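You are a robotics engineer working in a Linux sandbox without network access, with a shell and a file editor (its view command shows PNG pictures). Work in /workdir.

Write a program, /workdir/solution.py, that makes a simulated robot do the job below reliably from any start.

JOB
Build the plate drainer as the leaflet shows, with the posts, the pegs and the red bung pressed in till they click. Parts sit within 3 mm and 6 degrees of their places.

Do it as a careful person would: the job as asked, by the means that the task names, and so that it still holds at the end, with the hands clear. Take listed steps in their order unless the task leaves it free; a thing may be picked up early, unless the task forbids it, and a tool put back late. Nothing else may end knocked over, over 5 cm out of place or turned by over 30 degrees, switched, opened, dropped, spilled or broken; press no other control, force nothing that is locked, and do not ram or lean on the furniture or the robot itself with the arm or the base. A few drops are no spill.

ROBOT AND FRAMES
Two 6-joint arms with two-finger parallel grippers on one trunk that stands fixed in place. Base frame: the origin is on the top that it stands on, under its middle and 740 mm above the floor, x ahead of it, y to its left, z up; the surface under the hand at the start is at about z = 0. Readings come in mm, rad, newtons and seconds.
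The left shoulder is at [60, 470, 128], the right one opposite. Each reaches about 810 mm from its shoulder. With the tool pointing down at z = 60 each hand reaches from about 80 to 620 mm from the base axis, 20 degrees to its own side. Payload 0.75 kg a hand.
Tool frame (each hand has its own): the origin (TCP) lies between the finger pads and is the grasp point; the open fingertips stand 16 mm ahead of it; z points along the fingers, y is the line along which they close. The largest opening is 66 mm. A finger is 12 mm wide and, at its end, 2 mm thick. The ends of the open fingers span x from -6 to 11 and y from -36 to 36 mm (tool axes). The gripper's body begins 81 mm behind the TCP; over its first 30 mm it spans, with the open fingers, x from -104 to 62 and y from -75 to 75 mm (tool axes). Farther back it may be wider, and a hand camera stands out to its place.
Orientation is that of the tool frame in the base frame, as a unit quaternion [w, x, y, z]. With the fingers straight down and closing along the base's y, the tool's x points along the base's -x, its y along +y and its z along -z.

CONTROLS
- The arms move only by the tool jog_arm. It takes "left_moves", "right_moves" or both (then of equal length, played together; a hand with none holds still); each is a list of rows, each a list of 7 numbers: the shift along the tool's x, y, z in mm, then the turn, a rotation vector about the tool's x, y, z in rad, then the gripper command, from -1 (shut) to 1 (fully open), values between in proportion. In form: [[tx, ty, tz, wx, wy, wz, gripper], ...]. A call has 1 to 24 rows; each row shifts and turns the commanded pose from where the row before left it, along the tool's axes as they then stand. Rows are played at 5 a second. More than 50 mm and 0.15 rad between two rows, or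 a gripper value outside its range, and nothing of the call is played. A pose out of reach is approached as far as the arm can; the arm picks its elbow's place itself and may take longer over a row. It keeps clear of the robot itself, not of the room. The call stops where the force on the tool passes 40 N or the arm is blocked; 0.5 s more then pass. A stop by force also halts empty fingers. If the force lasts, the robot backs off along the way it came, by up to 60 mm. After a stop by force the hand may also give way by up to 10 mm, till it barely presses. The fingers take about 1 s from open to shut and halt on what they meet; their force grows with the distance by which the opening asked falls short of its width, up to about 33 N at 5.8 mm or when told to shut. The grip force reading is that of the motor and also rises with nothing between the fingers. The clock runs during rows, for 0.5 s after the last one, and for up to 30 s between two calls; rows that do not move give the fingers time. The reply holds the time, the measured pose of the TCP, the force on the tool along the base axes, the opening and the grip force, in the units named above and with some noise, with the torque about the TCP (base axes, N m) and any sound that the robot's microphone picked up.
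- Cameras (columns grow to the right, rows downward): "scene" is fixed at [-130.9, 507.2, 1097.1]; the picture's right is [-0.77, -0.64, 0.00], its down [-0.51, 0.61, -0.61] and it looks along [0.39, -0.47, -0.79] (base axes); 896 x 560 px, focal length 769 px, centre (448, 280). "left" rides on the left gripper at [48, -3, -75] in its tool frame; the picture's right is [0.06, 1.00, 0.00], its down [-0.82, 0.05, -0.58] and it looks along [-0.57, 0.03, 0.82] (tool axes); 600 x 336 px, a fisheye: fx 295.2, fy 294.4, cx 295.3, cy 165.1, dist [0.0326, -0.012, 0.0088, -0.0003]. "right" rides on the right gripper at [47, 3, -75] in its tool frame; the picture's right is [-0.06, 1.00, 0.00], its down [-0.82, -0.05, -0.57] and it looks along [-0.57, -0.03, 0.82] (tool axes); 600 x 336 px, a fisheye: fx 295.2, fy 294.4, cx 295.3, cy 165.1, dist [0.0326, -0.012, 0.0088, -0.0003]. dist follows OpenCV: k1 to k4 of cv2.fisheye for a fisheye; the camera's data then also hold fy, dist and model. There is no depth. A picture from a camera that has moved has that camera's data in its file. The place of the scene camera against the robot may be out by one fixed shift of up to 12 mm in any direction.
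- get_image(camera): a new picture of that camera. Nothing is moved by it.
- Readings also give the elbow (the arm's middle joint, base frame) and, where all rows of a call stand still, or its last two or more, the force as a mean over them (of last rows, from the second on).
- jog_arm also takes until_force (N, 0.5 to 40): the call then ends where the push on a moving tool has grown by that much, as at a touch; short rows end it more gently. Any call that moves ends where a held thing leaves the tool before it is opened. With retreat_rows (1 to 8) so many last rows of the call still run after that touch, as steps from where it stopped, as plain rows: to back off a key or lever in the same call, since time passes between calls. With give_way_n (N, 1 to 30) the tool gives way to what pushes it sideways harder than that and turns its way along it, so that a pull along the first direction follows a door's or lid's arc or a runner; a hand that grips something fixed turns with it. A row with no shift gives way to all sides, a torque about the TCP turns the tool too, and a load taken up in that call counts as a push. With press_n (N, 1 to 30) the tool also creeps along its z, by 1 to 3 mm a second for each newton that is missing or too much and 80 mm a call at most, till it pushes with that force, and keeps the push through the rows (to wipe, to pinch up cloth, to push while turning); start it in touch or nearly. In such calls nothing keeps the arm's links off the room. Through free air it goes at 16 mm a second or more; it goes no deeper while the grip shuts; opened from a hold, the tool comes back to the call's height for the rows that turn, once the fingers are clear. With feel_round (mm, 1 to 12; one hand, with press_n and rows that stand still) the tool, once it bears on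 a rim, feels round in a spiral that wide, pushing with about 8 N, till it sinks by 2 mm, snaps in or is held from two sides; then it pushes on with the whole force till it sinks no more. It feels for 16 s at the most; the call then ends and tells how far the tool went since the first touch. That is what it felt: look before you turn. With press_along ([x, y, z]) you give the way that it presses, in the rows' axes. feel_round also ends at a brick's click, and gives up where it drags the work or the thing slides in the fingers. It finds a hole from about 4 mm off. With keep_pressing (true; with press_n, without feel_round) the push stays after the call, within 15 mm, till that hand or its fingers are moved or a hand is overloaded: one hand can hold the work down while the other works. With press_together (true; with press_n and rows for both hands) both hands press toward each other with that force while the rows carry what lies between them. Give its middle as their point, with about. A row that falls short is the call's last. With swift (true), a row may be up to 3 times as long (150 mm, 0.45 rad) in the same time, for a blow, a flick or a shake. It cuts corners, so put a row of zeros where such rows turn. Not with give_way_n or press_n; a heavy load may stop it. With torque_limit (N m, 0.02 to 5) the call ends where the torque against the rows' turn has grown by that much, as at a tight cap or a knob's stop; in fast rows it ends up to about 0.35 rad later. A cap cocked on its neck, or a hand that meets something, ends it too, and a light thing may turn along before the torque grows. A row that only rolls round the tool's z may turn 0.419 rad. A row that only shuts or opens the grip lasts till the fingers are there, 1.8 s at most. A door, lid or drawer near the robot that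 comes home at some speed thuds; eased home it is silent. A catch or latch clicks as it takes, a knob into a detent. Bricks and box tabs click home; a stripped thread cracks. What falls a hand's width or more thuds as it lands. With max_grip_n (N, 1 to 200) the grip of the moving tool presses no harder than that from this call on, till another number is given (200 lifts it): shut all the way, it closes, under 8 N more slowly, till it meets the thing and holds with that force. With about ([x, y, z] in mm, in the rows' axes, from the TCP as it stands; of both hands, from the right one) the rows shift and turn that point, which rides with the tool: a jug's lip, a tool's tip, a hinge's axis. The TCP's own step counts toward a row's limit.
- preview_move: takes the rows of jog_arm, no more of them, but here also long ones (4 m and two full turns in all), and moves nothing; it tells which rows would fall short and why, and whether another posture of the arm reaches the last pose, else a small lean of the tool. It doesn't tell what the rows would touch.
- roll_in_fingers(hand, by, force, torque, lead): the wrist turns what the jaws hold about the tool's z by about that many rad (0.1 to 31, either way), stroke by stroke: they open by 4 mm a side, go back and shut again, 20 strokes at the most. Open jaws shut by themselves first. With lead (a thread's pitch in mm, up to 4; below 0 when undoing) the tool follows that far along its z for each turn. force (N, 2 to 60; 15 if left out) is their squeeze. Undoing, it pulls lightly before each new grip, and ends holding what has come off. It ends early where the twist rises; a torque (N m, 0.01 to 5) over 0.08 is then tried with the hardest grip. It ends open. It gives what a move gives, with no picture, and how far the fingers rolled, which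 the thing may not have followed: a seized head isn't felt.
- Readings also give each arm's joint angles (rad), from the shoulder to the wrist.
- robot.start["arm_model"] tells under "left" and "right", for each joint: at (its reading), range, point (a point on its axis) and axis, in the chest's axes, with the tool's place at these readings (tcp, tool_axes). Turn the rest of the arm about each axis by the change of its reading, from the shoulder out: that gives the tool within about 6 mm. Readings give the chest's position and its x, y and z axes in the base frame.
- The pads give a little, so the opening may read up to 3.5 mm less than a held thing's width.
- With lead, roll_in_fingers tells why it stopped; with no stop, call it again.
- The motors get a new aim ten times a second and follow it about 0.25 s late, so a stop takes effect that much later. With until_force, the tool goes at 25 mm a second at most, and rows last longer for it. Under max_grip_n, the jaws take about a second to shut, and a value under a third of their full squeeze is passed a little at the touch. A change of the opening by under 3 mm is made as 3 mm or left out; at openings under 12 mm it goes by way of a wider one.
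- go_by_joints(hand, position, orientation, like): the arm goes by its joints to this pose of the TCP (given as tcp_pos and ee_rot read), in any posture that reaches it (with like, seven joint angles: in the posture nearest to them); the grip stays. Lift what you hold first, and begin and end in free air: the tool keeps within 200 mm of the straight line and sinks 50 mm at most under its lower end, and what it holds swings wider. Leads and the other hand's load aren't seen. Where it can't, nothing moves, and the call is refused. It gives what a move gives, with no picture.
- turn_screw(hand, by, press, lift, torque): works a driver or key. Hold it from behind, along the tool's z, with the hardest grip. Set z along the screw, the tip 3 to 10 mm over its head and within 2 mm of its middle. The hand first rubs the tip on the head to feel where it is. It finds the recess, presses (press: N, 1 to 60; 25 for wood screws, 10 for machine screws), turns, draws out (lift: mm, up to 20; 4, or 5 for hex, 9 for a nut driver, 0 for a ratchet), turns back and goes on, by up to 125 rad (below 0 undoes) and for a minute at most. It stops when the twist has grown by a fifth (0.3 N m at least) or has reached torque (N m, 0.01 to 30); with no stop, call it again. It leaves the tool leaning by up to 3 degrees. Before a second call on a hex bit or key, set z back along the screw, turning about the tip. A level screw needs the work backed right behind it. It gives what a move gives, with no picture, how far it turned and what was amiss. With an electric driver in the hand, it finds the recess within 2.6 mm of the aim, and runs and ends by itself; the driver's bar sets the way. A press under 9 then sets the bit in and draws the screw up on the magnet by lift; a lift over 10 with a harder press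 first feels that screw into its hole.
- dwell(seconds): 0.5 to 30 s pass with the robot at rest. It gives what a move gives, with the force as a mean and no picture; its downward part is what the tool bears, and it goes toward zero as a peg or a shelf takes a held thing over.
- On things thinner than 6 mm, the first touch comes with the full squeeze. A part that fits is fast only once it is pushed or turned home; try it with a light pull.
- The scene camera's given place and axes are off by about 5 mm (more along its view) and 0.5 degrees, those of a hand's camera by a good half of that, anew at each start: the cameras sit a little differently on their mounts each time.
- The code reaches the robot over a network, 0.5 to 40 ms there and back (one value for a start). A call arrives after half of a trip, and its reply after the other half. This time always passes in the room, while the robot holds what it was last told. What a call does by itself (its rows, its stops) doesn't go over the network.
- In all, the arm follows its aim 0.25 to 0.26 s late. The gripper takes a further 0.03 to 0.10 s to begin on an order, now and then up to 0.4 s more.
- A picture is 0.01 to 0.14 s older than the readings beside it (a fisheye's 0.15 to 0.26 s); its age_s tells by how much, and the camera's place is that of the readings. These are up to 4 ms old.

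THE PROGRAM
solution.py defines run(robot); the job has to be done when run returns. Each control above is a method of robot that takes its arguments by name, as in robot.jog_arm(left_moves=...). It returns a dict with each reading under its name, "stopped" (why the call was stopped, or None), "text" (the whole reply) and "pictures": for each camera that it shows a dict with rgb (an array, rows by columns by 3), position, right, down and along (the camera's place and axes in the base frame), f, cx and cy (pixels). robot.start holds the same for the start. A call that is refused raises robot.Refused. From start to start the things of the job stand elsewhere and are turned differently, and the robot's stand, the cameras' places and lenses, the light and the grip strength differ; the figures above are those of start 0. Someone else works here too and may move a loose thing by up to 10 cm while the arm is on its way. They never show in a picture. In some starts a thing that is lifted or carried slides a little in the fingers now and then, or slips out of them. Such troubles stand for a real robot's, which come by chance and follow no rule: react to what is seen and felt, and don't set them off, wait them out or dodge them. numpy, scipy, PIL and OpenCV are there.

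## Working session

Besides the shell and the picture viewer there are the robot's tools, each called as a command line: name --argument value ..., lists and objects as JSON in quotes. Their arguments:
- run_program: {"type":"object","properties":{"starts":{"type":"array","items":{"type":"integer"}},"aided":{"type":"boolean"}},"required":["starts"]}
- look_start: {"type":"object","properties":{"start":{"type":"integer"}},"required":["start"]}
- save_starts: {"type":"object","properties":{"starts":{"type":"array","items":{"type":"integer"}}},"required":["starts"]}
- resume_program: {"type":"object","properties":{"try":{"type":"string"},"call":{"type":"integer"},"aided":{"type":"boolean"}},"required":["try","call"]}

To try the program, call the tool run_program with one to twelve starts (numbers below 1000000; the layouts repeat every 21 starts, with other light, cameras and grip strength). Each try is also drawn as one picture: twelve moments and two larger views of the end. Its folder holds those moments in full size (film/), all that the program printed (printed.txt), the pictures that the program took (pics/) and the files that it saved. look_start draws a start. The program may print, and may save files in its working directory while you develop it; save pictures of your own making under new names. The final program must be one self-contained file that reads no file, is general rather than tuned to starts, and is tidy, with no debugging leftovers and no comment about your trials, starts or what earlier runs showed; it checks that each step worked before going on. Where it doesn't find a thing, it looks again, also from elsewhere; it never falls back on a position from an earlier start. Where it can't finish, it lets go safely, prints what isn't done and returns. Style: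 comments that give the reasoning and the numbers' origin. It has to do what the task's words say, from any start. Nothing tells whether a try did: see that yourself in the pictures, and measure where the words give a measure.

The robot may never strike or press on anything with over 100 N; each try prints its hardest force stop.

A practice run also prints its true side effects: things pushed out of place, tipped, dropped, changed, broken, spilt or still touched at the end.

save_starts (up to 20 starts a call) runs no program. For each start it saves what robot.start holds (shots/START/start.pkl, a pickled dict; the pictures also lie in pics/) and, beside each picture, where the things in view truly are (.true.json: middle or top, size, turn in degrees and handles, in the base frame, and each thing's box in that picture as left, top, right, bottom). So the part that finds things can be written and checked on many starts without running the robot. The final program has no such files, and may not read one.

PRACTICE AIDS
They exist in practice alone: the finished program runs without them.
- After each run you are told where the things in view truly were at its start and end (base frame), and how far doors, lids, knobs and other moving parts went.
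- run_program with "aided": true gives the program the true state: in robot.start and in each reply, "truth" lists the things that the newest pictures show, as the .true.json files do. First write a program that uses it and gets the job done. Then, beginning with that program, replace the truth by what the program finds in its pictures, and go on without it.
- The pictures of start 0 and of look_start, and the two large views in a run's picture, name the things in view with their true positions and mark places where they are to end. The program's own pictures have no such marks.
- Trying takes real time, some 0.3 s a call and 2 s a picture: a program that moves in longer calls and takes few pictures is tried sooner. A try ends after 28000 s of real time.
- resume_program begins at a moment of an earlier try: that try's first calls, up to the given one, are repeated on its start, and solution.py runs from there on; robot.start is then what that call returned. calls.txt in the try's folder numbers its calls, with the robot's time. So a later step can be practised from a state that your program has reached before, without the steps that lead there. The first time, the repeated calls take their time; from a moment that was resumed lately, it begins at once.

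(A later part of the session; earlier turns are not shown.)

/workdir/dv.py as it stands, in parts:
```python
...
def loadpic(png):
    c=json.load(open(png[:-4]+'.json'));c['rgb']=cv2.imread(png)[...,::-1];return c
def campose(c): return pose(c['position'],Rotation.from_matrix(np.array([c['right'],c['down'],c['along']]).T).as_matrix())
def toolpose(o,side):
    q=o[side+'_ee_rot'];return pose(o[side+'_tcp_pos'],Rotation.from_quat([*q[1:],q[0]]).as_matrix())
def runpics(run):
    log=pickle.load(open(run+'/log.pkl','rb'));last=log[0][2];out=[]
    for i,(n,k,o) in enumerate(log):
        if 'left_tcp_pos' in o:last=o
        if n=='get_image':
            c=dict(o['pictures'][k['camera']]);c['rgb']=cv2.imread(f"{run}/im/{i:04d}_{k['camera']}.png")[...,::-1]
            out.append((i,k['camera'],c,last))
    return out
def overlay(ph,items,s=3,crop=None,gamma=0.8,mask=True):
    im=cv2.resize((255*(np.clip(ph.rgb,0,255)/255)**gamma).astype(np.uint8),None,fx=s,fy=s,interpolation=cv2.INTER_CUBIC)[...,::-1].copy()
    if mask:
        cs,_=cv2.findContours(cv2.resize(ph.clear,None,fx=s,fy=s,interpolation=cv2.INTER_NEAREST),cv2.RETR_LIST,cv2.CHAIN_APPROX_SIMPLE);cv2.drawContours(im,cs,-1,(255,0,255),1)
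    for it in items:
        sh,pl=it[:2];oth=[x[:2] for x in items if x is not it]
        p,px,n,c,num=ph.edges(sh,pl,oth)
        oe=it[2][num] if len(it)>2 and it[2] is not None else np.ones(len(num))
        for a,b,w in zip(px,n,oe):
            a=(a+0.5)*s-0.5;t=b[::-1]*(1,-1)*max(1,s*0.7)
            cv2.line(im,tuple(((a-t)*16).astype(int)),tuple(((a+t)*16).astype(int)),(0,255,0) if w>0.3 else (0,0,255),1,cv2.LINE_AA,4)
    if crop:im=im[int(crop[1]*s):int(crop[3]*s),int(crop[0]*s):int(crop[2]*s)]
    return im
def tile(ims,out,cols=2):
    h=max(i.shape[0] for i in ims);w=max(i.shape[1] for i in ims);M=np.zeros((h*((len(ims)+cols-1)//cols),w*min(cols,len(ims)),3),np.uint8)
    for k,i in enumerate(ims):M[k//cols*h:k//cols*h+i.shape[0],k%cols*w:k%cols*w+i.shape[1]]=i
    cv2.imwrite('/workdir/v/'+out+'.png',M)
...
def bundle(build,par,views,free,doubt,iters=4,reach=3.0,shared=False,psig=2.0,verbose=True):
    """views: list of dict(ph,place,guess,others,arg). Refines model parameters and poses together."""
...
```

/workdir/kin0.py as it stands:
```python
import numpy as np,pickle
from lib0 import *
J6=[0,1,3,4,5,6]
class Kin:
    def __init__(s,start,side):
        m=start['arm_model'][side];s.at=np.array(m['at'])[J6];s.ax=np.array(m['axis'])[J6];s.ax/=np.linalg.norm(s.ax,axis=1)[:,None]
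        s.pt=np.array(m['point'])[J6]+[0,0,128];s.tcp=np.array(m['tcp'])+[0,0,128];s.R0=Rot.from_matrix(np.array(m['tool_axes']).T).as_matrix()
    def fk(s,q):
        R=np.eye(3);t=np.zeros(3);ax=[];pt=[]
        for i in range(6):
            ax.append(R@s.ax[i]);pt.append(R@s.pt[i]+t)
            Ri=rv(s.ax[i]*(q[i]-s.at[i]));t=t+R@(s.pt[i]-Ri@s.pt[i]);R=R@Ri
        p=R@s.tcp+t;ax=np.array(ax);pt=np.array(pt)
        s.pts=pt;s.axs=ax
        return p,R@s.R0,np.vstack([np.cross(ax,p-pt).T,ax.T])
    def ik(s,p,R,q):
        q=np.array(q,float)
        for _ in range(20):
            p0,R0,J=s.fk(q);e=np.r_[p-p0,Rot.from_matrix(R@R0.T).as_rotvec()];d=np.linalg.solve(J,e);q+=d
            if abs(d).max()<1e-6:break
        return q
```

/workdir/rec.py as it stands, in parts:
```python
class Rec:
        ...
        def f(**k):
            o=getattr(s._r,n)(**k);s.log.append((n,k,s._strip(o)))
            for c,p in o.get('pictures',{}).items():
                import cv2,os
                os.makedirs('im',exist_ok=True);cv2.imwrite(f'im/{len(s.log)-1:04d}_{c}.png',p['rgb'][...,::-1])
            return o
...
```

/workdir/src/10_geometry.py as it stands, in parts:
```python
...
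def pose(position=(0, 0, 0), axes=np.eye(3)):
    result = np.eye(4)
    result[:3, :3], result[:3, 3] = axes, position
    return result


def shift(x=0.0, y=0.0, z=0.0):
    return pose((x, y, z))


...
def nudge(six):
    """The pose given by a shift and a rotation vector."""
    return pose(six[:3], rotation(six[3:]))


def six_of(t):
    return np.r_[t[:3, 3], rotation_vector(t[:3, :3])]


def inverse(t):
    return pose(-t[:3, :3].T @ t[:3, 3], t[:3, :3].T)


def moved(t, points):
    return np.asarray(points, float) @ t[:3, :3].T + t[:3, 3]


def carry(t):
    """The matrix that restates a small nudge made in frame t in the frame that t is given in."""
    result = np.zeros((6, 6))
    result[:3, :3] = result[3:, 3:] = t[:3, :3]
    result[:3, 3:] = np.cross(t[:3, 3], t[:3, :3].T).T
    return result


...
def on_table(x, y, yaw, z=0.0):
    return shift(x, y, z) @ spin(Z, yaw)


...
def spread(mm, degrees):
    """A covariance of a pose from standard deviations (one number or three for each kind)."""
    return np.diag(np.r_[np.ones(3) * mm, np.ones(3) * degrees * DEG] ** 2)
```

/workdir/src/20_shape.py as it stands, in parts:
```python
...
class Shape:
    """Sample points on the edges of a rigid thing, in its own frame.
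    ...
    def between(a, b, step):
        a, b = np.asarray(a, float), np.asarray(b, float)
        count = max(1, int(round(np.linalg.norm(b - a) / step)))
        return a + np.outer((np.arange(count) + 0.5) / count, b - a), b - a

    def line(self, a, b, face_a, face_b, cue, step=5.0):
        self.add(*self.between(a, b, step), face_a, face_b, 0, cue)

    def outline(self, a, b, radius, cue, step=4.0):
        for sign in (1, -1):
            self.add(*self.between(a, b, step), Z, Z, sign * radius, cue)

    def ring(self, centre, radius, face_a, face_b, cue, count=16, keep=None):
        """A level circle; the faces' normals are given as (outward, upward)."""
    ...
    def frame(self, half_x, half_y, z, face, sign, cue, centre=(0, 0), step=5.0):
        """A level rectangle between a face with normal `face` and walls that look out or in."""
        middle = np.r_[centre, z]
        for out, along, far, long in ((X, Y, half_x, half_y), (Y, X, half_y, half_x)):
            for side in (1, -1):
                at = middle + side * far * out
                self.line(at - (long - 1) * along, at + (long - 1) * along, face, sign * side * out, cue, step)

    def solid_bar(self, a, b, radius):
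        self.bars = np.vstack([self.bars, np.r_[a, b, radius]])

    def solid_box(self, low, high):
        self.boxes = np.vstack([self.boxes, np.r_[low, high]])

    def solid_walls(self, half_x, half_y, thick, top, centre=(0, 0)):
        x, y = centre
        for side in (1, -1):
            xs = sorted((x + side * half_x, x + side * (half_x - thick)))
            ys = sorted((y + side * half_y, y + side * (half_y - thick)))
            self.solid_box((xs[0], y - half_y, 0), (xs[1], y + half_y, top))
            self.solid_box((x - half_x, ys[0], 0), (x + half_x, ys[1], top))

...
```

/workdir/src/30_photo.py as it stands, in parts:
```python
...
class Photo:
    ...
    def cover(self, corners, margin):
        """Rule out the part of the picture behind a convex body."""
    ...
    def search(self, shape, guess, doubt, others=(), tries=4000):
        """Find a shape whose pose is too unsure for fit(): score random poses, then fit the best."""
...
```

```bash
cd /workdir; cat > mdl.py <<'E'
from dv import *
def finger_shape(gap):
    s=Shape()
    for side in (1,-1):
        m,o=np.array([1,side,1]),side*gap/2*Y
        for a,b,inward in (((8.8,3.1,14.9),(14.9,18,-16.9),(0,0,-1)),((7.8,-0.1,15.9),(-0.7,-0.1,15.9),(0,1,0)),((-0.7,-0.1,15.9),(-20.7,5.5,-36.9),(0,1,0))):
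            s.add(*s.between(a*m+o,b*m+o,1.5),[.5,0,-.9],-np.array([.5,0,-.9])-inward*m,0,DARK)
    return s
HULLS=[np.array([(8.5,0,16),(-1,0,16),(8.8,2.5,16),(21,32,-47),(-28,7.5,-57),(-22,45,-57),(15,8,-57)]),
       np.array([(x,y,z) for y in (6,26) for x,z in((29,-52),(26,-46),(18,-46),(24,-62),(10,-70))])]
def photo(c,o,s,mount):
    ph=Photo(c);g=o[s+'_finger_gap']
    for side in(1,-1):
        for h in HULLS:ph.cover(moved(inverse(mount),(h+[0,g/2,0])*[1,side,1]),3)
    return ph
def mount_of(run,s):
    c=loadpic(f'{run}/pics/000_{s}.png');o=pickle.load(open(run+'/log.pkl','rb'))[0][2]
    pl=inverse(campose(c))@toolpose(o,s);f=Photo(c).search(finger_shape(o[s+'_finger_gap']),pl,spread(2.5,.4),tries=1500)
    return inverse(f.place)
def socket(s,x,y,top,outer,mouth,bore,floor,depth=None):
    c=np.array([x,y,top]);d=mouth-bore if depth is None else depth
    s.ring(c,outer,(0,1),(1,0),BRIGHT,16)
    s.ring(c,mouth,(0,1),(-d,mouth-bore),BRIGHT,10)
    s.ring(c-d*Z,bore,(-d,mouth-bore),(-1,0),BRIGHT,10)
    s.outline((x,y,floor+2),c-2*Z,outer,ANY,6)
    s.solid_bar((x,y,0),c-(d+0.5)*Z,outer)
def base_shape(p):
    s=Shape();fl=p['floor']
    s.frame(p['hx'],p['hy'],p['rim'],Z,1,BLUISH,step=7)
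    s.frame(p['hx']-p['wall'],p['hy']-p['wall'],p['rim'],Z,-1,BRIGHT,step=7)
    s.frame(p['hx'],p['hy'],0,-Z,1,BLUISH,step=9)
    s.solid_walls(p['hx'],p['hy'],p['wall'],p['rim']);s.solid_box((-p['hx'],-p['hy'],0),(p['hx'],p['hy'],fl))
    for i in range(6):
        for sg in(1,-1):socket(s,p['x0']+i*p['pitch'],sg*p['hoop_y']+p['hoop_c'],p['ht'],p['ho'],p['hm'],p['hb'],fl,p['hd'])
    for i in range(5):
        x=p['x0']+(i+.5)*p['pitch']
        for sg in(1,-1):s.line((x+sg*p['rw'],-55,p['rz']),(x+sg*p['rw'],55,p['rz']),Z,sg*X,BRIGHT,12)
    for x in(p['p0'],p['p1']):socket(s,x,p['py'],p['pt'],p['po'],p['pm'],p['pb'],fl,p['pd'])
    for a in(1,-1):
        for b in(1,-1):socket(s,a*p['cx'],b*p['cy'],p['ct'],p['co'],p['cm'],p['cb'],fl,p['cd'])
    socket(s,p['bx'],p['by'],p['bt'],p['bo'],p['bm'],p['bb'],fl,p['bd'])
    c=(p['fx'],p['fy'])
    s.frame(p['fhx'],p['fhy'],p['ft'],Z,1,BRIGHT,c);s.frame(p['fhx']-p['fw'],p['fhy']-p['fw'],p['ft'],Z,-1,BRIGHT,c)
    s.solid_walls(p['fhx'],p['fhy'],p['fw'],p['ft'],c)
    return s
E
cat > an5.py <<'E'
from mdl import *
run='runs/005_start0';P=runpics(run);M=mount_of(run,'right')
par=dict(floor=5,hx=150,hy=100,rim=18,wall=2.5,x0=-96,pitch=26,hoop_y=45,hoop_c=0,ht=32,ho=8,hm=5,hb=3.3,hd=1.7,rw=1,rz=8,p0=72,p1=110,py=45,pt=24,po=8.5,pm=6,pb=4.5,pd=1.5,cx=134,cy=84,ct=28,co=11.5,cm=8,cb=6.5,cd=1.5,bx=-127,by=0,bt=14,bo=12,bm=9,bb=7.5,bd=1.5,fx=95,fy=-36,fhx=32,fhy=39,ft=19,fw=2.5)
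B=on_table(411,-190,-86*DEG);sh=base_shape(par);V=[];ims=[]
for i,s,c,o in P[:26]:
    ph=photo(c,o,s,M);g=inverse(toolpose(o,s)@M)@B
    A=carry(inverse(g)@inverse(M)@shift(0,0,-150));D=A@spread(5,3)@A.T
    t=time.time();f=ph.search(sh,g,D);e=six_of(inverse(toolpose(o,s))@B@inverse(f.place)@inverse(M))
    print(i,f.count,round(f.support,2),e[:3],e[3:]/DEG,round(time.time()-t,2))
    V.append(dict(ph=ph,place=f.place,guess=f.place))
    if len(ims)<4:ims.append(overlay(ph,[(sh,f.place,f.on_edge)],1.5))
tile(ims,'a');pickle.dump((par,[v['place'] for v in V]),open('b0.pkl','wb'))
E
sed -i 's/im=cv2.resize((255/im=cv2.resize((255/' dv.py; python3 an5.py
```

```text
6 733 0.54 [-11.46  -0.83  -7.6 ] [ 5.04 -3.5  -1.68] 0.71
9 901 0.47 [-3.07  8.98 -1.74] [-0.77 -5.27 -3.48] 0.7
12 528 0.47 [ 1.31 -3.73  8.07] [ 4.21 -0.82 -4.73] 0.67
15 700 0.48 [-6.21 -1.09  0.28] [ 5.38 -0.99 -3.33] 0.64
18 686 0.47 [-4.74 -1.14  5.16] [ 5.6  -0.62 -2.13] 0.62
21 773 0.48 [-1.86  2.87  2.46] [ 2.12  0.62 -5.58] 0.64
24 836 0.49 [ 1.42 -2.18  4.47] [ 4.34 -0.03 -4.44] 0.67
27 650 0.47 [2.04 1.46 7.18] [ 1.52  4.15 -4.36] 0.65
30 874 0.55 [-9.06 -6.92 -4.23] [ 5.33  0.68 -3.46] 0.67
33 705 0.54 [-6.42 -0.3   0.68] [ 5.38 -1.81 -1.9 ] 0.68
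36 829 0.46 [3.31 7.11 2.2 ] [ 2.17 -1.97 -5.79] 0.65
39 846 0.51 [ 3.76 -6.16  9.62] [ 5.28  1.58 -2.34] 0.65
42 894 0.5 [-0.77 -1.6   2.67] [ 3.36  3.78 -3.32] 0.67
45 1017 0.46 [-0.66  9.61 -0.82] [-0.83 -4.72 -4.58] 0.68
48 835 0.46 [ 6.77 13.71 -4.05] [-3.36 -2.11 -5.22] 0.64
51 651 0.49 [-3.98  3.28  1.47] [ 1.84 -4.8  -3.94] 0.65
54 826 0.53 [ 1.15 -2.07  4.96] [ 3.1  3.9 -3.3] 0.63
57 916 0.49 [ 0.19 -4.3   6.22] [ 5.05 -0.63 -3.27] 0.67
60 631 0.51 [-10.76  12.45  -7.14] [-0.99 -5.1  -4.97] 0.62
63 729 0.43 [ 4.47 -2.82  9.22] [ 4.28  2.74 -3.41] 0.62
66 804 0.48 [-7.87  0.52 -0.2 ] [ 5.51 -2.2  -0.98] 0.62
69 748 0.41 [6.26 1.19 7.11] [ 4.26  1.77 -4.06] 0.61
72 976 0.47 [-9.05 -1.28 -2.13] [ 3.47 -1.09 -5.51] 0.66
75 658 0.49 [-10.62   4.89  -6.78] [ 2.47 -5.36 -1.81] 0.65
78 698 0.53 [-6.29 -5.02 -0.38] [ 3.7   2.36 -4.55] 0.65
81 947 0.47 [-1.66  9.88 -7.29] [-1.64 -6.   -0.89] 0.63
```

View /workdir/v/a.png

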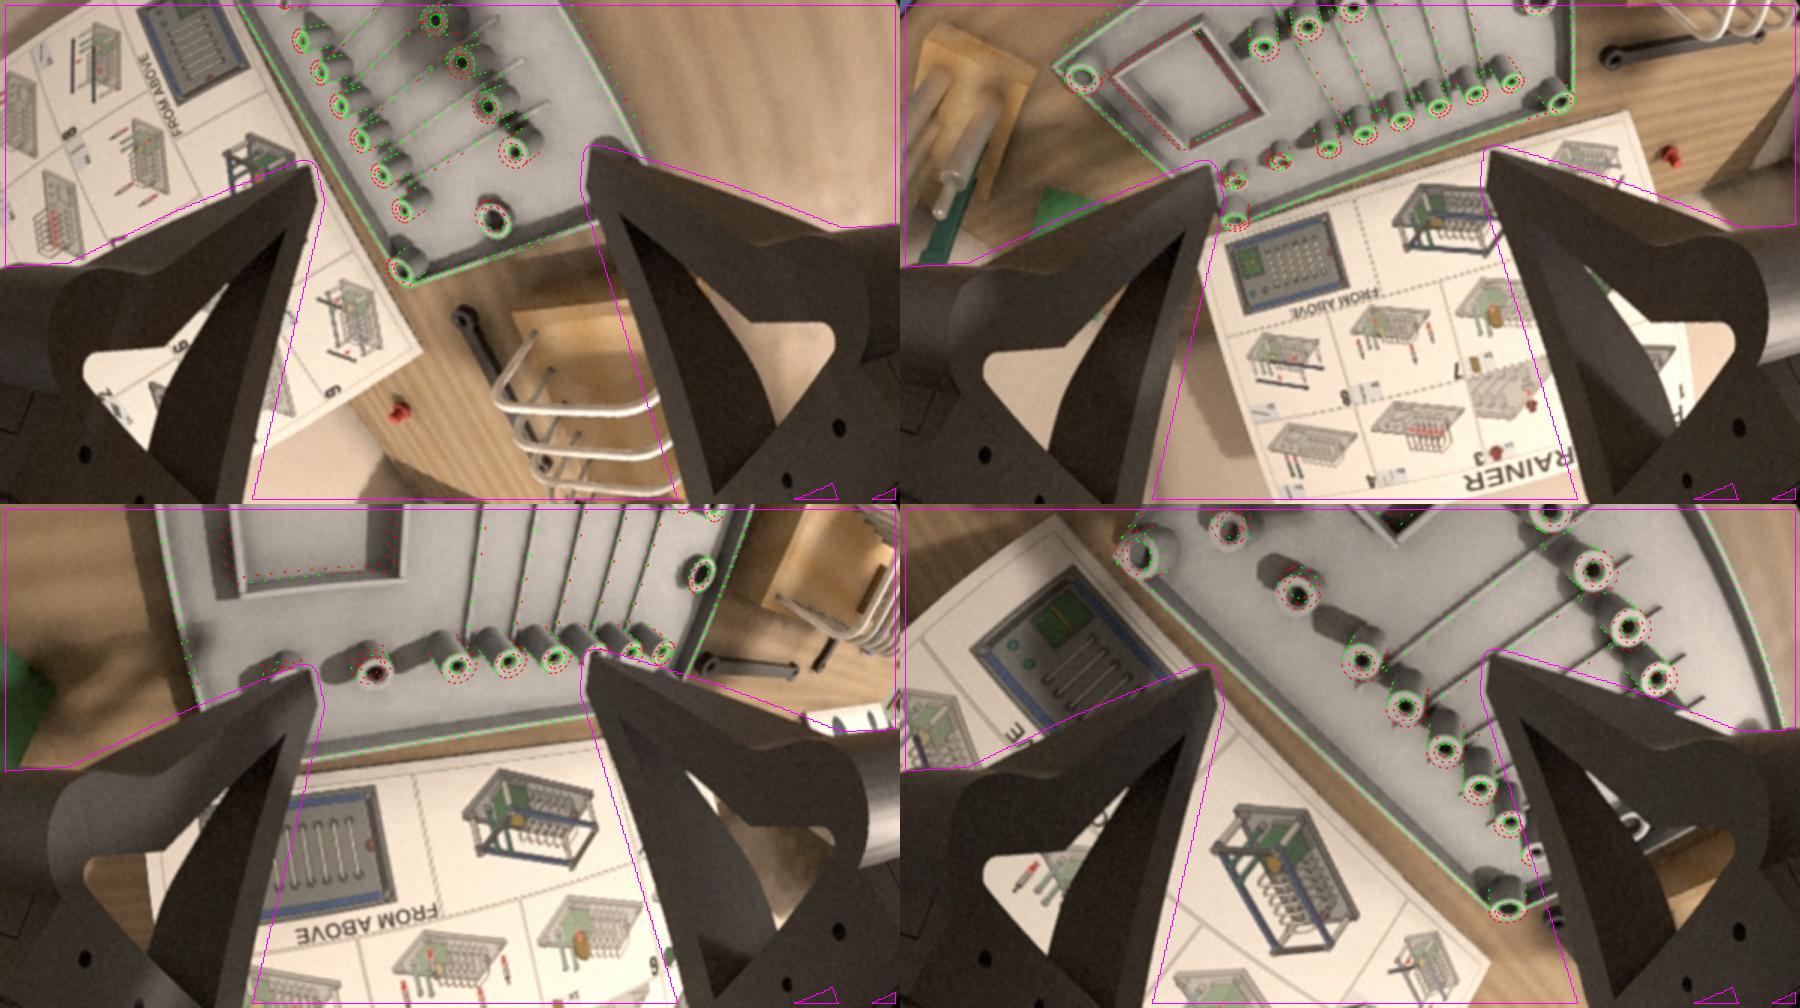

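```bash
cd /workdir; cat > an6.py <<'E'
from mdl import *
run='runs/005_start0';P=runpics(run);M=mount_of(run,'right')
par,pl=pickle.load(open('b0.pkl','rb'))
par.update(fy=-33,fhy=41,fx=97,ho=7.5)
V=[dict(ph=photo(c,o,s,M),place=p,guess=p) for (i,s,c,o),p in zip(P,pl)]
free=[k for k in par if k not in('hx','floor','ht')]
D=spread(5,3)
for r in(7,5,3,2):par=bundle(base_shape,par,V,free,D,3,r,verbose=r==2 or r==5)
sh=base_shape(par)
tile([overlay(v['ph'],[(sh,v['place'],v['on'])],3,cr,mask=False) for v,cr in((V[2],(20,0,320,150)),(V[3],(150,0,450,150)),(V[4],(150,0,450,150)),(V[18],(150,0,450,150)))],'a');pickle.dump((par,[v['place'] for v in V]),open('b1.pkl','wb'))
E
time python3 an6.py
```

```text
support 0.87 rms 0.67 hy=100.00(0.04) rim=19.48(0.07) wall=2.93(0.04) x0=-95.65(0.06) pitch=25.96(0.01) hoop_y=44.85(0.02) hoop_c=-0.22(0.04) ho=7.33(0.01) hm=3.07(0.02) hb=2.94(0.04) hd=1.00(0.07) rw=-0.48(0.03) rz=7.56(0.06) p0=70.09(0.07) p1=108.28(0.08) py=48.66(0.07) pt=24.00(2.00) po=8.23(0.04) pm=4.16(0.05) pb=4.12(0.05) pd=-0.12(0.10) cx=134.09(0.07) cy=84.07(0.06) ct=27.47(0.08) co=10.58(0.04) cm=5.98(0.05) cb=6.11(0.15) cd=0.90(0.20) bx=-127.87(0.11) by=-0.08(0.09) bt=15.70(0.13) bo=11.46(0.06) bm=7.10(0.08) bb=7.16(0.26) bd=0.86(0.36) fx=94.08(0.08) fy=-31.71(0.08) fhx=28.93(0.06) fhy=39.76(0.06) ft=21.04(0.12) fw=2.54(0.07)
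support 0.75 rms 0.45 hy=100.01(0.05) rim=19.69(0.07) wall=2.94(0.04) x0=-95.87(0.07) pitch=25.98(0.02) hoop_y=44.89(0.03) hoop_c=-0.17(0.05) ho=7.36(0.01) hm=2.91(0.02) hb=2.85(0.05) hd=0.91(0.09) rw=-1.17(0.04) rz=7.57(0.06) p0=70.00(0.08) p1=108.29(0.09) py=48.83(0.08) pt=24.00(2.00) po=8.24(0.05) pm=6.06(0.09) pb=4.03(0.05) pd=-0.16(0.11) cx=134.10(0.07) cy=84.02(0.06) ct=27.66(0.09) co=10.53(0.04) cm=5.93(0.06) cb=6.15(0.17) cd=0.94(0.22) bx=-127.96(0.12) by=-0.10(0.09) bt=15.85(0.13) bo=11.48(0.06) bm=7.11(0.08) bb=7.16(0.26) bd=0.96(0.37) fx=94.49(0.08) fy=-31.92(0.09) fhx=28.35(0.06) fhy=39.81(0.07) ft=21.67(0.13) fw=2.69(0.07)
real	0m10.555s
user	0m18.252s
sys	0m0.108s
```

View /workdir/v/a.png

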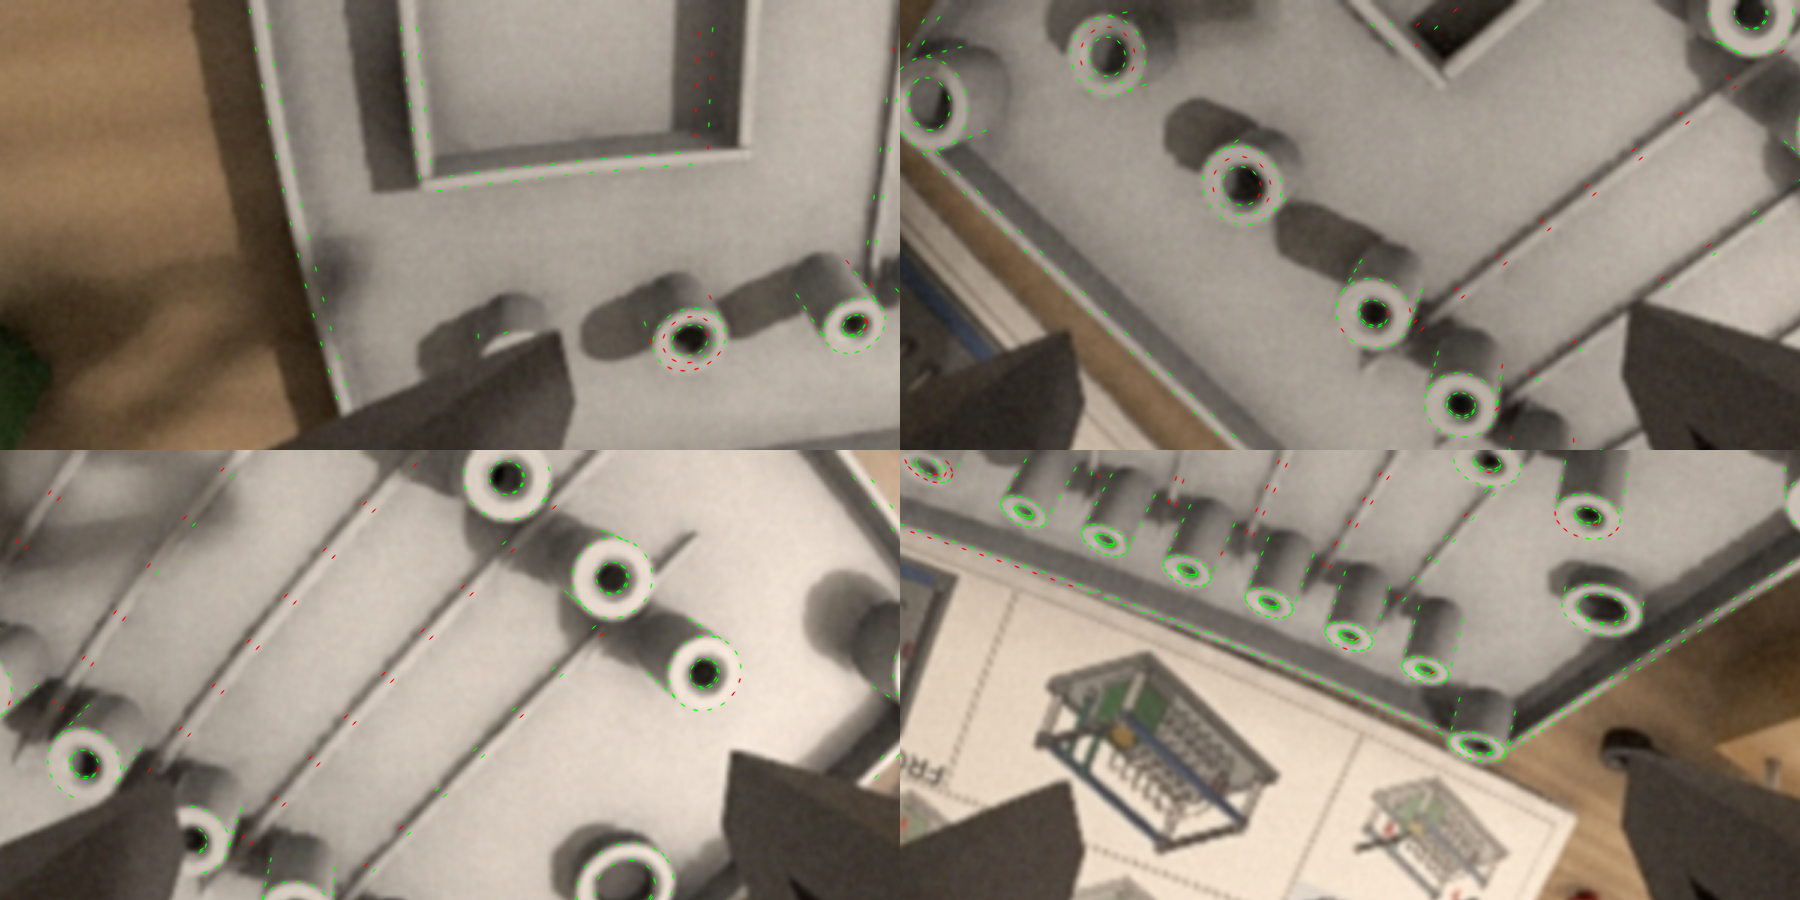

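```bash
cd /workdir; sed -i '/s.ring(c,mouth/d; s/s.ring(c-d\*Z,bore,(-d,mouth-bore),(-1,0),BRIGHT,10)/s.ring(c-d*Z,bore,(-1,1),(-1,0),BRIGHT,12)/' mdl.py; cat > an6.py <<'E'
from mdl import *
run='runs/005_start0';P=runpics(run);M=mount_of(run,'right')
par,pl=pickle.load(open('b1.pkl','rb'))
par.update(fy=-32,fhy=40,fx=90,fhx=33,rw=1,rz=9,pt=25.3,pd=1.5,hd=1.5,cd=1.5,bd=1.5)
V=[dict(ph=photo(c,o,s,M),place=p,guess=p) for (i,s,c,o),p in zip(P,pl)]
free=[k for k in par if k not in('hx','floor','ht','hm','pm','cm','bm')]
D=spread(5,3)
for r in(3,3,2):par=bundle(base_shape,par,V,free,D,3,r,verbose=r==2)
sh=base_shape(par)
pickle.dump((par,[v['place'] for v in V]),open('b2.pkl','wb'))
B=on_table(411,-190,-86*DEG);out=[]
for i,s,c,o in P[:-7]:
    ph=photo(c,o,s,M);g=inverse(toolpose(o,s)@M)@B
    A=carry(inverse(g)@inverse(M)@shift(0,0,-150));D=A@spread(5,3)@A.T
    f=ph.search(sh,g,D);f=ph.fit(sh,f.place,spread(5,3));out.append((i,o,f.place,f.information,f.support))
print([round(o[-1],2) for o in out])
pickle.dump((M,out),open('k0.pkl','wb'))
E
python3 an6.py
cat > an7.py <<'E'
from dv import *
from kin0 import Kin,J6
from scipy.optimize import least_squares
log=pickle.load(open('runs/005_start0/log.pkl','rb'));K=Kin(log[0][2],'right');M,out=pickle.load(open('k0.pkl','rb'))
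B=on_table(411,-190,-86*DEG)
for i,o,pl,inf,sup in out:
    q=np.array(o['right_joint angles'])[J6];T=toolpose(o,'right');q=K.ik(T[:3,3],T[:3,:3],q)
    Tt=B@inverse(pl)@inverse(M);qt=K.ik(Tt[:3,3],Tt[:3,:3],q)
    K.fk(q);lever=[np.cross(K.pts[5]-K.pts[j],-Z)@K.axs[j] for j in (1,2,3,4)]
    print(i,q,(qt-q)/DEG,np.round(lever))
E
python3 an7.py
```

```text
support 0.81 rms 0.34 hy=100.07(0.05) rim=19.67(0.08) wall=2.93(0.04) x0=-96.09(0.07) pitch=26.01(0.02) hoop_y=44.99(0.03) hoop_c=-0.02(0.05) ho=7.39(0.01) hb=2.81(0.02) hd=1.14(0.05) rw=1.16(0.03) rz=11.02(0.07) p0=70.02(0.07) p1=108.06(0.08) py=47.96(0.10) pt=26.06(0.12) po=8.36(0.04) pb=4.12(0.05) pd=1.10(0.12) cx=134.12(0.07) cy=84.05(0.06) ct=27.96(0.10) co=10.54(0.04) cb=5.99(0.06) cd=1.08(0.11) bx=-128.03(0.12) by=-0.05(0.09) bt=16.06(0.15) bo=11.47(0.06) bb=7.11(0.08) bd=1.18(0.17) fx=90.01(0.07) fy=-31.98(0.08) fhx=32.83(0.05) fhy=39.84(0.06) ft=21.73(0.10) fw=2.70(0.05)
[np.float64(0.73), np.float64(0.78), np.float64(0.8), np.float64(0.83), np.float64(0.81), np.float64(0.76), np.float64(0.76), np.float64(0.8), np.float64(0.8), np.float64(0.82), np.float64(0.78), np.float64(0.78), np.float64(0.79), np.float64(0.76), np.float64(0.73), np.float64(0.8), np.float64(0.79), np.float64(0.79), np.float64(0.75), np.float64(0.79), np.float64(0.8), np.float64(0.79), np.float64(0.72), np.float64(0.76), np.float64(0.8), np.float64(0.73), np.float64(0.82), np.float64(0.8), np.float64(0.81), np.float64(0.81), np.float64(0.8), np.float64(0.81), np.float64(0.81), np.float64(0.82), np.float64(0.82), np.float64(0.83), np.float64(0.82), np.float64(0.81), np.float64(0.81), np.float64(0.82), np.float64(0.81), np.float64(0.82), np.float64(0.81), np.float64(0.82), np.float64(0.81), np.float64(0.81), np.float64(0.8), np.float64(0.82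), np.float64(0.82), np.float64(0.82)]
6 [ 1.17  0.37  1.39 -0.45  1.58  0.22] [ 2.32  0.88 -0.95 -5.5  -0.96  0.51] [440. 275.  45. -21.]
9 [ 0.94 -0.08  1.84 -0.26  1.18  1.35] [ 3.02  0.32  0.15 -6.44 -1.43  1.83] [352. 317.  24.  21.]
12 [ 0.34  0.09  1.86  0.46  1.02 -0.01] [ 2.7  -0.46  0.81 -5.88 -2.44  1.29] [385. 300. -36.  13.]
15 [ 0.62  0.33  1.52 -0.12  1.3  -0.2 ] [ 2.52 -0.1   0.44 -5.65 -1.75  1.02] [441. 288.  12.  -1.]
18 [ 0.71  0.5   1.25  0.16  1.48 -0.14] [ 2.48 -0.    0.27 -5.65 -1.95  1.06] [483. 286. -17.  -9.]
21 [ 0.47 -0.17  2.18  0.31  0.65 -0.65] [ 2.96 -0.25  0.52 -6.36 -2.19  1.87] [329. 321. -17.  45.]
24 [ 0.27 -0.27  2.09  0.32  1.01 -0.28] [ 3.16 -0.57  0.79 -6.21 -2.34  1.84] [301. 322. -27.  29.]
27 [ 0.49  0.13  1.83  0.46  1.   -1.35] [ 2.72 -0.3   0.6  -5.81 -2.23  1.2 ] [397. 298. -36.  13.]
30 [ 1.    0.01  1.78 -0.41  1.26 -0.54] [ 2.57  0.48 -0.23 -5.44 -1.24  0.75] [367. 305.  39.   7.]
33 [ 0.74  0.45  1.2  -0.09  1.55 -0.04] [ 2.49  0.07  0.22 -5.63 -1.72  1.07] [476. 293.  10.  -6.]
36 [ 0.73 -0.12  2.2   0.29  0.55  0.43] [ 3.11  0.02  0.42 -7.41 -2.43  2.92] [338. 315. -14.  48.]
39 [ 0.12  0.09  1.73  0.54  1.39 -0.44] [ 2.67 -0.72  1.03 -5.59 -2.5   1.06] [373. 287. -51. -10.]
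42 [ 0.44  0.05  1.66  0.07  1.24 -1.18] [ 2.88 -0.38  0.78 -5.91 -1.96  1.42] [391. 317.  -6.  20.]
45 [ 0.9  -0.17  2.07 -0.25  0.93  1.31] [ 3.17  0.23  0.25 -6.77 -1.54  2.3 ] [324. 316.  20.  30.]
48 [ 1.02 -0.26  2.29 -0.64  0.73  2.01] [ 3.3   0.48  0.12 -7.05 -0.77  2.59] [294. 312.  37.  24.]
51 [ 0.61 -0.07  1.85 -0.07  1.15  0.81] [ 2.95 -0.13  0.59 -6.28 -1.97  1.66] [355. 317.   6.  23.]
54 [ 0.51  0.06  1.71  0.23  1.25 -1.13] [ 2.79 -0.19  0.44 -5.78 -1.88  1.36] [385. 307. -22.  12.]
57 [ 0.47 -0.04  1.83  0.32  1.25 -0.14] [ 2.82 -0.3   0.58 -5.82 -2.22  1.4 ] [353. 305. -31.   9.]
60 [ 1.18 -0.01  2.03 -0.79  0.95  1.13] [ 2.65  0.49 -0.1  -5.93 -1.18  0.99] [356. 298.  54.   2.]
63 [ 0.45  0.2   1.77  0.55  1.17 -0.71] [ 2.57 -0.38  0.78 -5.45 -2.48  0.88] [400. 281. -46.  -6.]
66 [ 0.84  0.58  1.12 -0.07  1.7   0.11] [ 2.42  0.27 -0.12 -5.53 -1.65  1.  ] [485. 271.   7. -27.]
69 [ 0.45  0.14  1.91  0.63  0.91 -0.6 ] [ 2.6  -0.39  0.83 -5.51 -2.62  0.86] [394. 292. -43.   8.]
72 [ 0.73 -0.27  2.26 -0.36  0.78 -0.33] [ 3.09  0.1   0.18 -6.14 -1.18  1.7 ] [292. 315.  23.  34.]
75 [ 1.07  0.34  1.34 -0.45  1.55  0.73] [ 2.35  0.44 -0.33 -5.61 -1.37  0.65] [447. 289.  45. -10.]
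78 [ 0.83  0.02  1.82 -0.2   1.01 -1.  ] [ 2.8   0.26  0.03 -5.93 -1.33  1.33] [385. 319.  17.  28.]
81 [ 1.11  0.56  1.1  -0.37  1.68  1.5 ] [ 2.4   0.82 -0.77 -5.9  -1.11  0.82] [489. 279.  37. -19.]
86 [0.66 0.4  1.42 0.11 1.47 0.64] [ 2.55  0.01  0.29 -5.79 -1.87  1.17] [447. 275. -12. -16.]
89 [0.67 0.4  1.4  0.12 1.48 0.65] [ 2.57 -0.04  0.39 -5.78 -2.    1.14] [450. 277. -12. -15.]
92 [0.69 0.42 1.38 0.12 1.48 0.66] [ 2.55 -0.07  0.38 -5.8  -1.92  1.06] [454. 278. -12. -15.]
95 [0.68 0.42 1.39 0.12 1.48 0.66] [ 2.59 -0.01  0.31 -5.79 -1.9   1.24] [453. 277. -12. -15.]
98 [0.67 0.42 1.41 0.12 1.47 0.64] [ 2.57 -0.12  0.45 -5.81 -2.    1.23] [450. 274. -12. -16.]
101 [0.66 0.4  1.43 0.12 1.47 0.63] [ 2.58 -0.07  0.4  -5.85 -2.    1.3 ] [446. 273. -12. -17.]
104 [0.66 0.4  1.43 0.12 1.48 0.63] [ 2.59 -0.05  0.42 -5.77 -2.    1.26] [445. 273. -12. -17.]
107 [0.66 0.4  1.42 0.12 1.5  0.63] [ 2.61 -0.01  0.31 -5.82 -1.92  1.3 ] [445. 274. -12. -17.]
110 [0.66 0.39 1.39 0.12 1.52 0.63] [ 2.59 -0.04  0.42 -5.8  -1.99  1.26] [446. 276. -12. -17.]
113 [0.66 0.39 1.4  0.12 1.5  0.63] [ 2.61  0.03  0.2  -5.84 -1.79  1.23] [447. 277. -12. -16.]
116 [0.65 0.39 1.42 0.12 1.48 0.63] [ 2.64 -0.01  0.19 -5.86 -1.81  1.28] [446. 276. -12. -16.]
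119 [0.66 0.39 1.43 0.12 1.47 0.63] [ 2.54 -0.09  0.42 -5.74 -2.02  1.13] [445. 275. -12. -16.]
122 [0.66 0.39 1.43 0.11 1.47 0.66] [ 2.55 -0.08  0.4  -5.78 -2.    1.19] [445. 275. -11. -16.]
125 [0.66 0.39 1.43 0.12 1.46 0.68] [ 2.56 -0.04  0.35 -5.8  -1.94  1.26] [445. 275. -12. -15.]
128 [0.66 0.39 1.44 0.12 1.46 0.71] [ 2.58  0.01  0.27 -5.85 -1.83  1.21] [444. 275. -12. -15.]
131 [0.66 0.39 1.43 0.12 1.46 0.69] [ 2.54 -0.05  0.37 -5.76 -1.94  1.16] [445. 275. -12. -15.]
134 [0.66 0.39 1.44 0.12 1.46 0.66] [ 2.56 -0.02  0.31 -5.8  -1.89  1.26] [444. 275. -12. -15.]
137 [0.66 0.39 1.44 0.12 1.46 0.63] [ 2.59 -0.01  0.31 -5.85 -1.88  1.24] [444. 275. -12. -15.]
140 [0.66 0.39 1.42 0.09 1.48 0.64] [ 2.53 -0.12  0.49 -5.75 -2.05  1.1 ] [444. 275.  -9. -16.]
143 [0.68 0.4  1.41 0.07 1.5  0.65] [ 2.57 -0.01  0.33 -5.77 -1.91  1.21] [445. 274.  -7. -18.]
146 [0.69 0.41 1.39 0.05 1.53 0.66] [ 2.56  0.03  0.25 -5.78 -1.85  1.21] [447. 272.  -5. -20.]
149 [0.68 0.41 1.39 0.06 1.52 0.66] [ 2.54 -0.02  0.33 -5.73 -1.9   1.14] [448. 273.  -7. -19.]
152 [0.67 0.41 1.41 0.09 1.49 0.64] [ 2.63 -0.04  0.33 -5.83 -1.9   1.18] [447. 272.  -9. -18.]
155 [0.66 0.4  1.43 0.12 1.47 0.63] [ 2.62 -0.13  0.49 -5.86 -2.08  1.24] [446. 273. -12. -17.]
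```

```bash
cd /workdir; cat > an7.py <<'E'
from dv import *
from kin0 import Kin,J6
from scipy.optimize import least_squares
log=pickle.load(open('runs/005_start0/log.pkl','rb'));K=Kin(log[0][2],'right');M,out=pickle.load(open('k0.pkl','rb'))
B=on_table(411,-190,-86*DEG);D=[]
for i,o,pl,inf,sup in out[:28]:
    q=np.array(o['right_joint angles'])[J6];T=toolpose(o,'right');q=K.ik(T[:3,3],T[:3,:3],q)
    p,R,J=K.fk(q)
    # gravity moment: masses at elbow, wrist, gripper
    ms=[(K.pts[2],2,.8),(K.pts[4],4,.6),(p-100*R[:,2],6,.7)]
    g=np.array([sum(m*np.cross(c-K.pts[j],-Z)@K.axs[j] for c,n,m in ms if j<n) for j in range(6)])/100
    D.append((q,g,pl,o))
names=dict(dq=6,E=6,W=6,C=6,base=3,gain=6,sc=12)
def res(x,use,raw=False):
    P={k:np.zeros(n) for k,n in names.items()};i=0
    for k in use:P[k]=x[i:i+names[k]];i+=names[k]
    r=[]
    for q,g,pl,o in D:
        p,R,J=K.fk(q+(P['dq']+P['C']*g+P['gain']*(q-D[0][0])+P['sc'][:6]*np.sin(q)+P['sc'][6:]*np.cos(q))*DEG);sc=np.r_[1,1,1,DEG,DEG,DEG]
        T=nudge(P['W']*sc)@pose(p,R)@nudge(P['E']*sc)
        Tt=B@on_table(P['base'][0],P['base'][1],P['base'][2]*DEG)@inverse(pl)@inverse(M)
        r.append(six_of(inverse(T)@Tt)/sc)
    r=np.array(r)
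    if raw:return r,P
    return np.r_[(r/[.3,.3,.3,.1,.1,.1]).ravel(),x/5]
for use in (['dq'],['dq','E'],['dq','C'],['dq','C','base'],['dq','E','C','base'],['dq','E','W'],['dq','E','W','C'],['dq','E','W','C','gain']):
    s=least_squares(res,np.zeros(sum(names[k] for k in use)),args=(use,));r,P=res(s.x,use,True)
    print(use,'rms',np.sqrt((r**2).mean(0)));print('    ',{k:P[k] for k in use})
E
python3 an7.py
```

```text
['dq'] rms [0.84 0.91 0.59 0.3  0.41 0.1 ]
     {'dq': array([ 2.55, -0.  ,  0.31, -5.68, -1.82,  1.  ])}
['dq', 'E'] rms [0.96 0.68 0.41 0.18 0.35 0.11]
     {'dq': array([ 2.43,  0.03,  0.31, -5.58, -1.71,  0.43]), 'E': array([-0.53,  0.91, -0.24,  0.2 , -0.25,  0.43])}
['dq', 'C'] rms [0.8  0.81 0.58 0.32 0.39 0.09]
     {'dq': array([ 2.56, -0.16, -1.06, -5.69, -1.86,  1.01]), 'C': array([ 0.  ,  0.02,  0.37, -0.42,  0.12,  0.  ])}
['dq', 'C', 'base'] rms [0.48 0.38 0.36 0.13 0.2  0.07]
     {'dq': array([ 2.45, -0.29,  0.15, -5.62, -1.93,  0.12]), 'C': array([ 0.  ,  0.02,  0.09, -0.22, -0.02, -0.03]), 'base': array([ 0.59, -0.12,  0.84])}
['dq', 'E', 'C', 'base'] rms [0.42 0.26 0.35 0.08 0.14 0.07]
     {'dq': array([ 2.45, -0.24,  0.27, -5.61, -1.76,  0.06]), 'E': array([-0.48,  0.03, -0.18,  0.03, -0.28,  0.06]), 'C': array([-0.  ,  0.02,  0.06,  0.12, -0.14, -0.01]), 'base': array([ 0.68, -0.25,  0.84])}
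['dq', 'E', 'W'] rms [0.23 0.23 0.22 0.07 0.07 0.05]
     {'dq': array([ 1.95, -0.18,  0.41, -5.47, -1.74,  0.08]), 'E': array([-0.49, -0.02,  0.06, -0.13, -0.25,  0.09]), 'W': array([-0.84,  4.7 , -2.83, -0.32, -0.15, -0.3 ])}
['dq', 'E', 'W', 'C'] rms [0.23 0.21 0.21 0.07 0.06 0.05]
     {'dq': array([ 1.95, -0.33,  0.21, -5.48, -1.71,  0.09]), 'E': array([-0.47, -0.02, -0.32, -0.13, -0.25,  0.09]), 'W': array([-0.84,  4.67, -3.61, -0.37, -0.08, -0.3 ]), 'C': array([-0.  ,  0.01,  0.05, -0.12, -0.19,  0.01])}
['dq', 'E', 'W', 'C', 'gain'] rms [0.23 0.22 0.19 0.07 0.06 0.04]
     {'dq': array([ 1.95,  0.31, -0.29, -5.62, -1.83,  0.1 ]), 'E': array([-0.44, -0.04, -0.69, -0.13, -0.25,  0.09]), 'W': array([-0.82,  4.43, -3.45, -0.38, -0.06, -0.35]), 'C': array([-0.  , -0.07,  0.18,  0.3 , -0.53, -0.01]), 'gain': array([-0.11,  0.36, -0.04,  0.29, -0.13,  0.04])}
```

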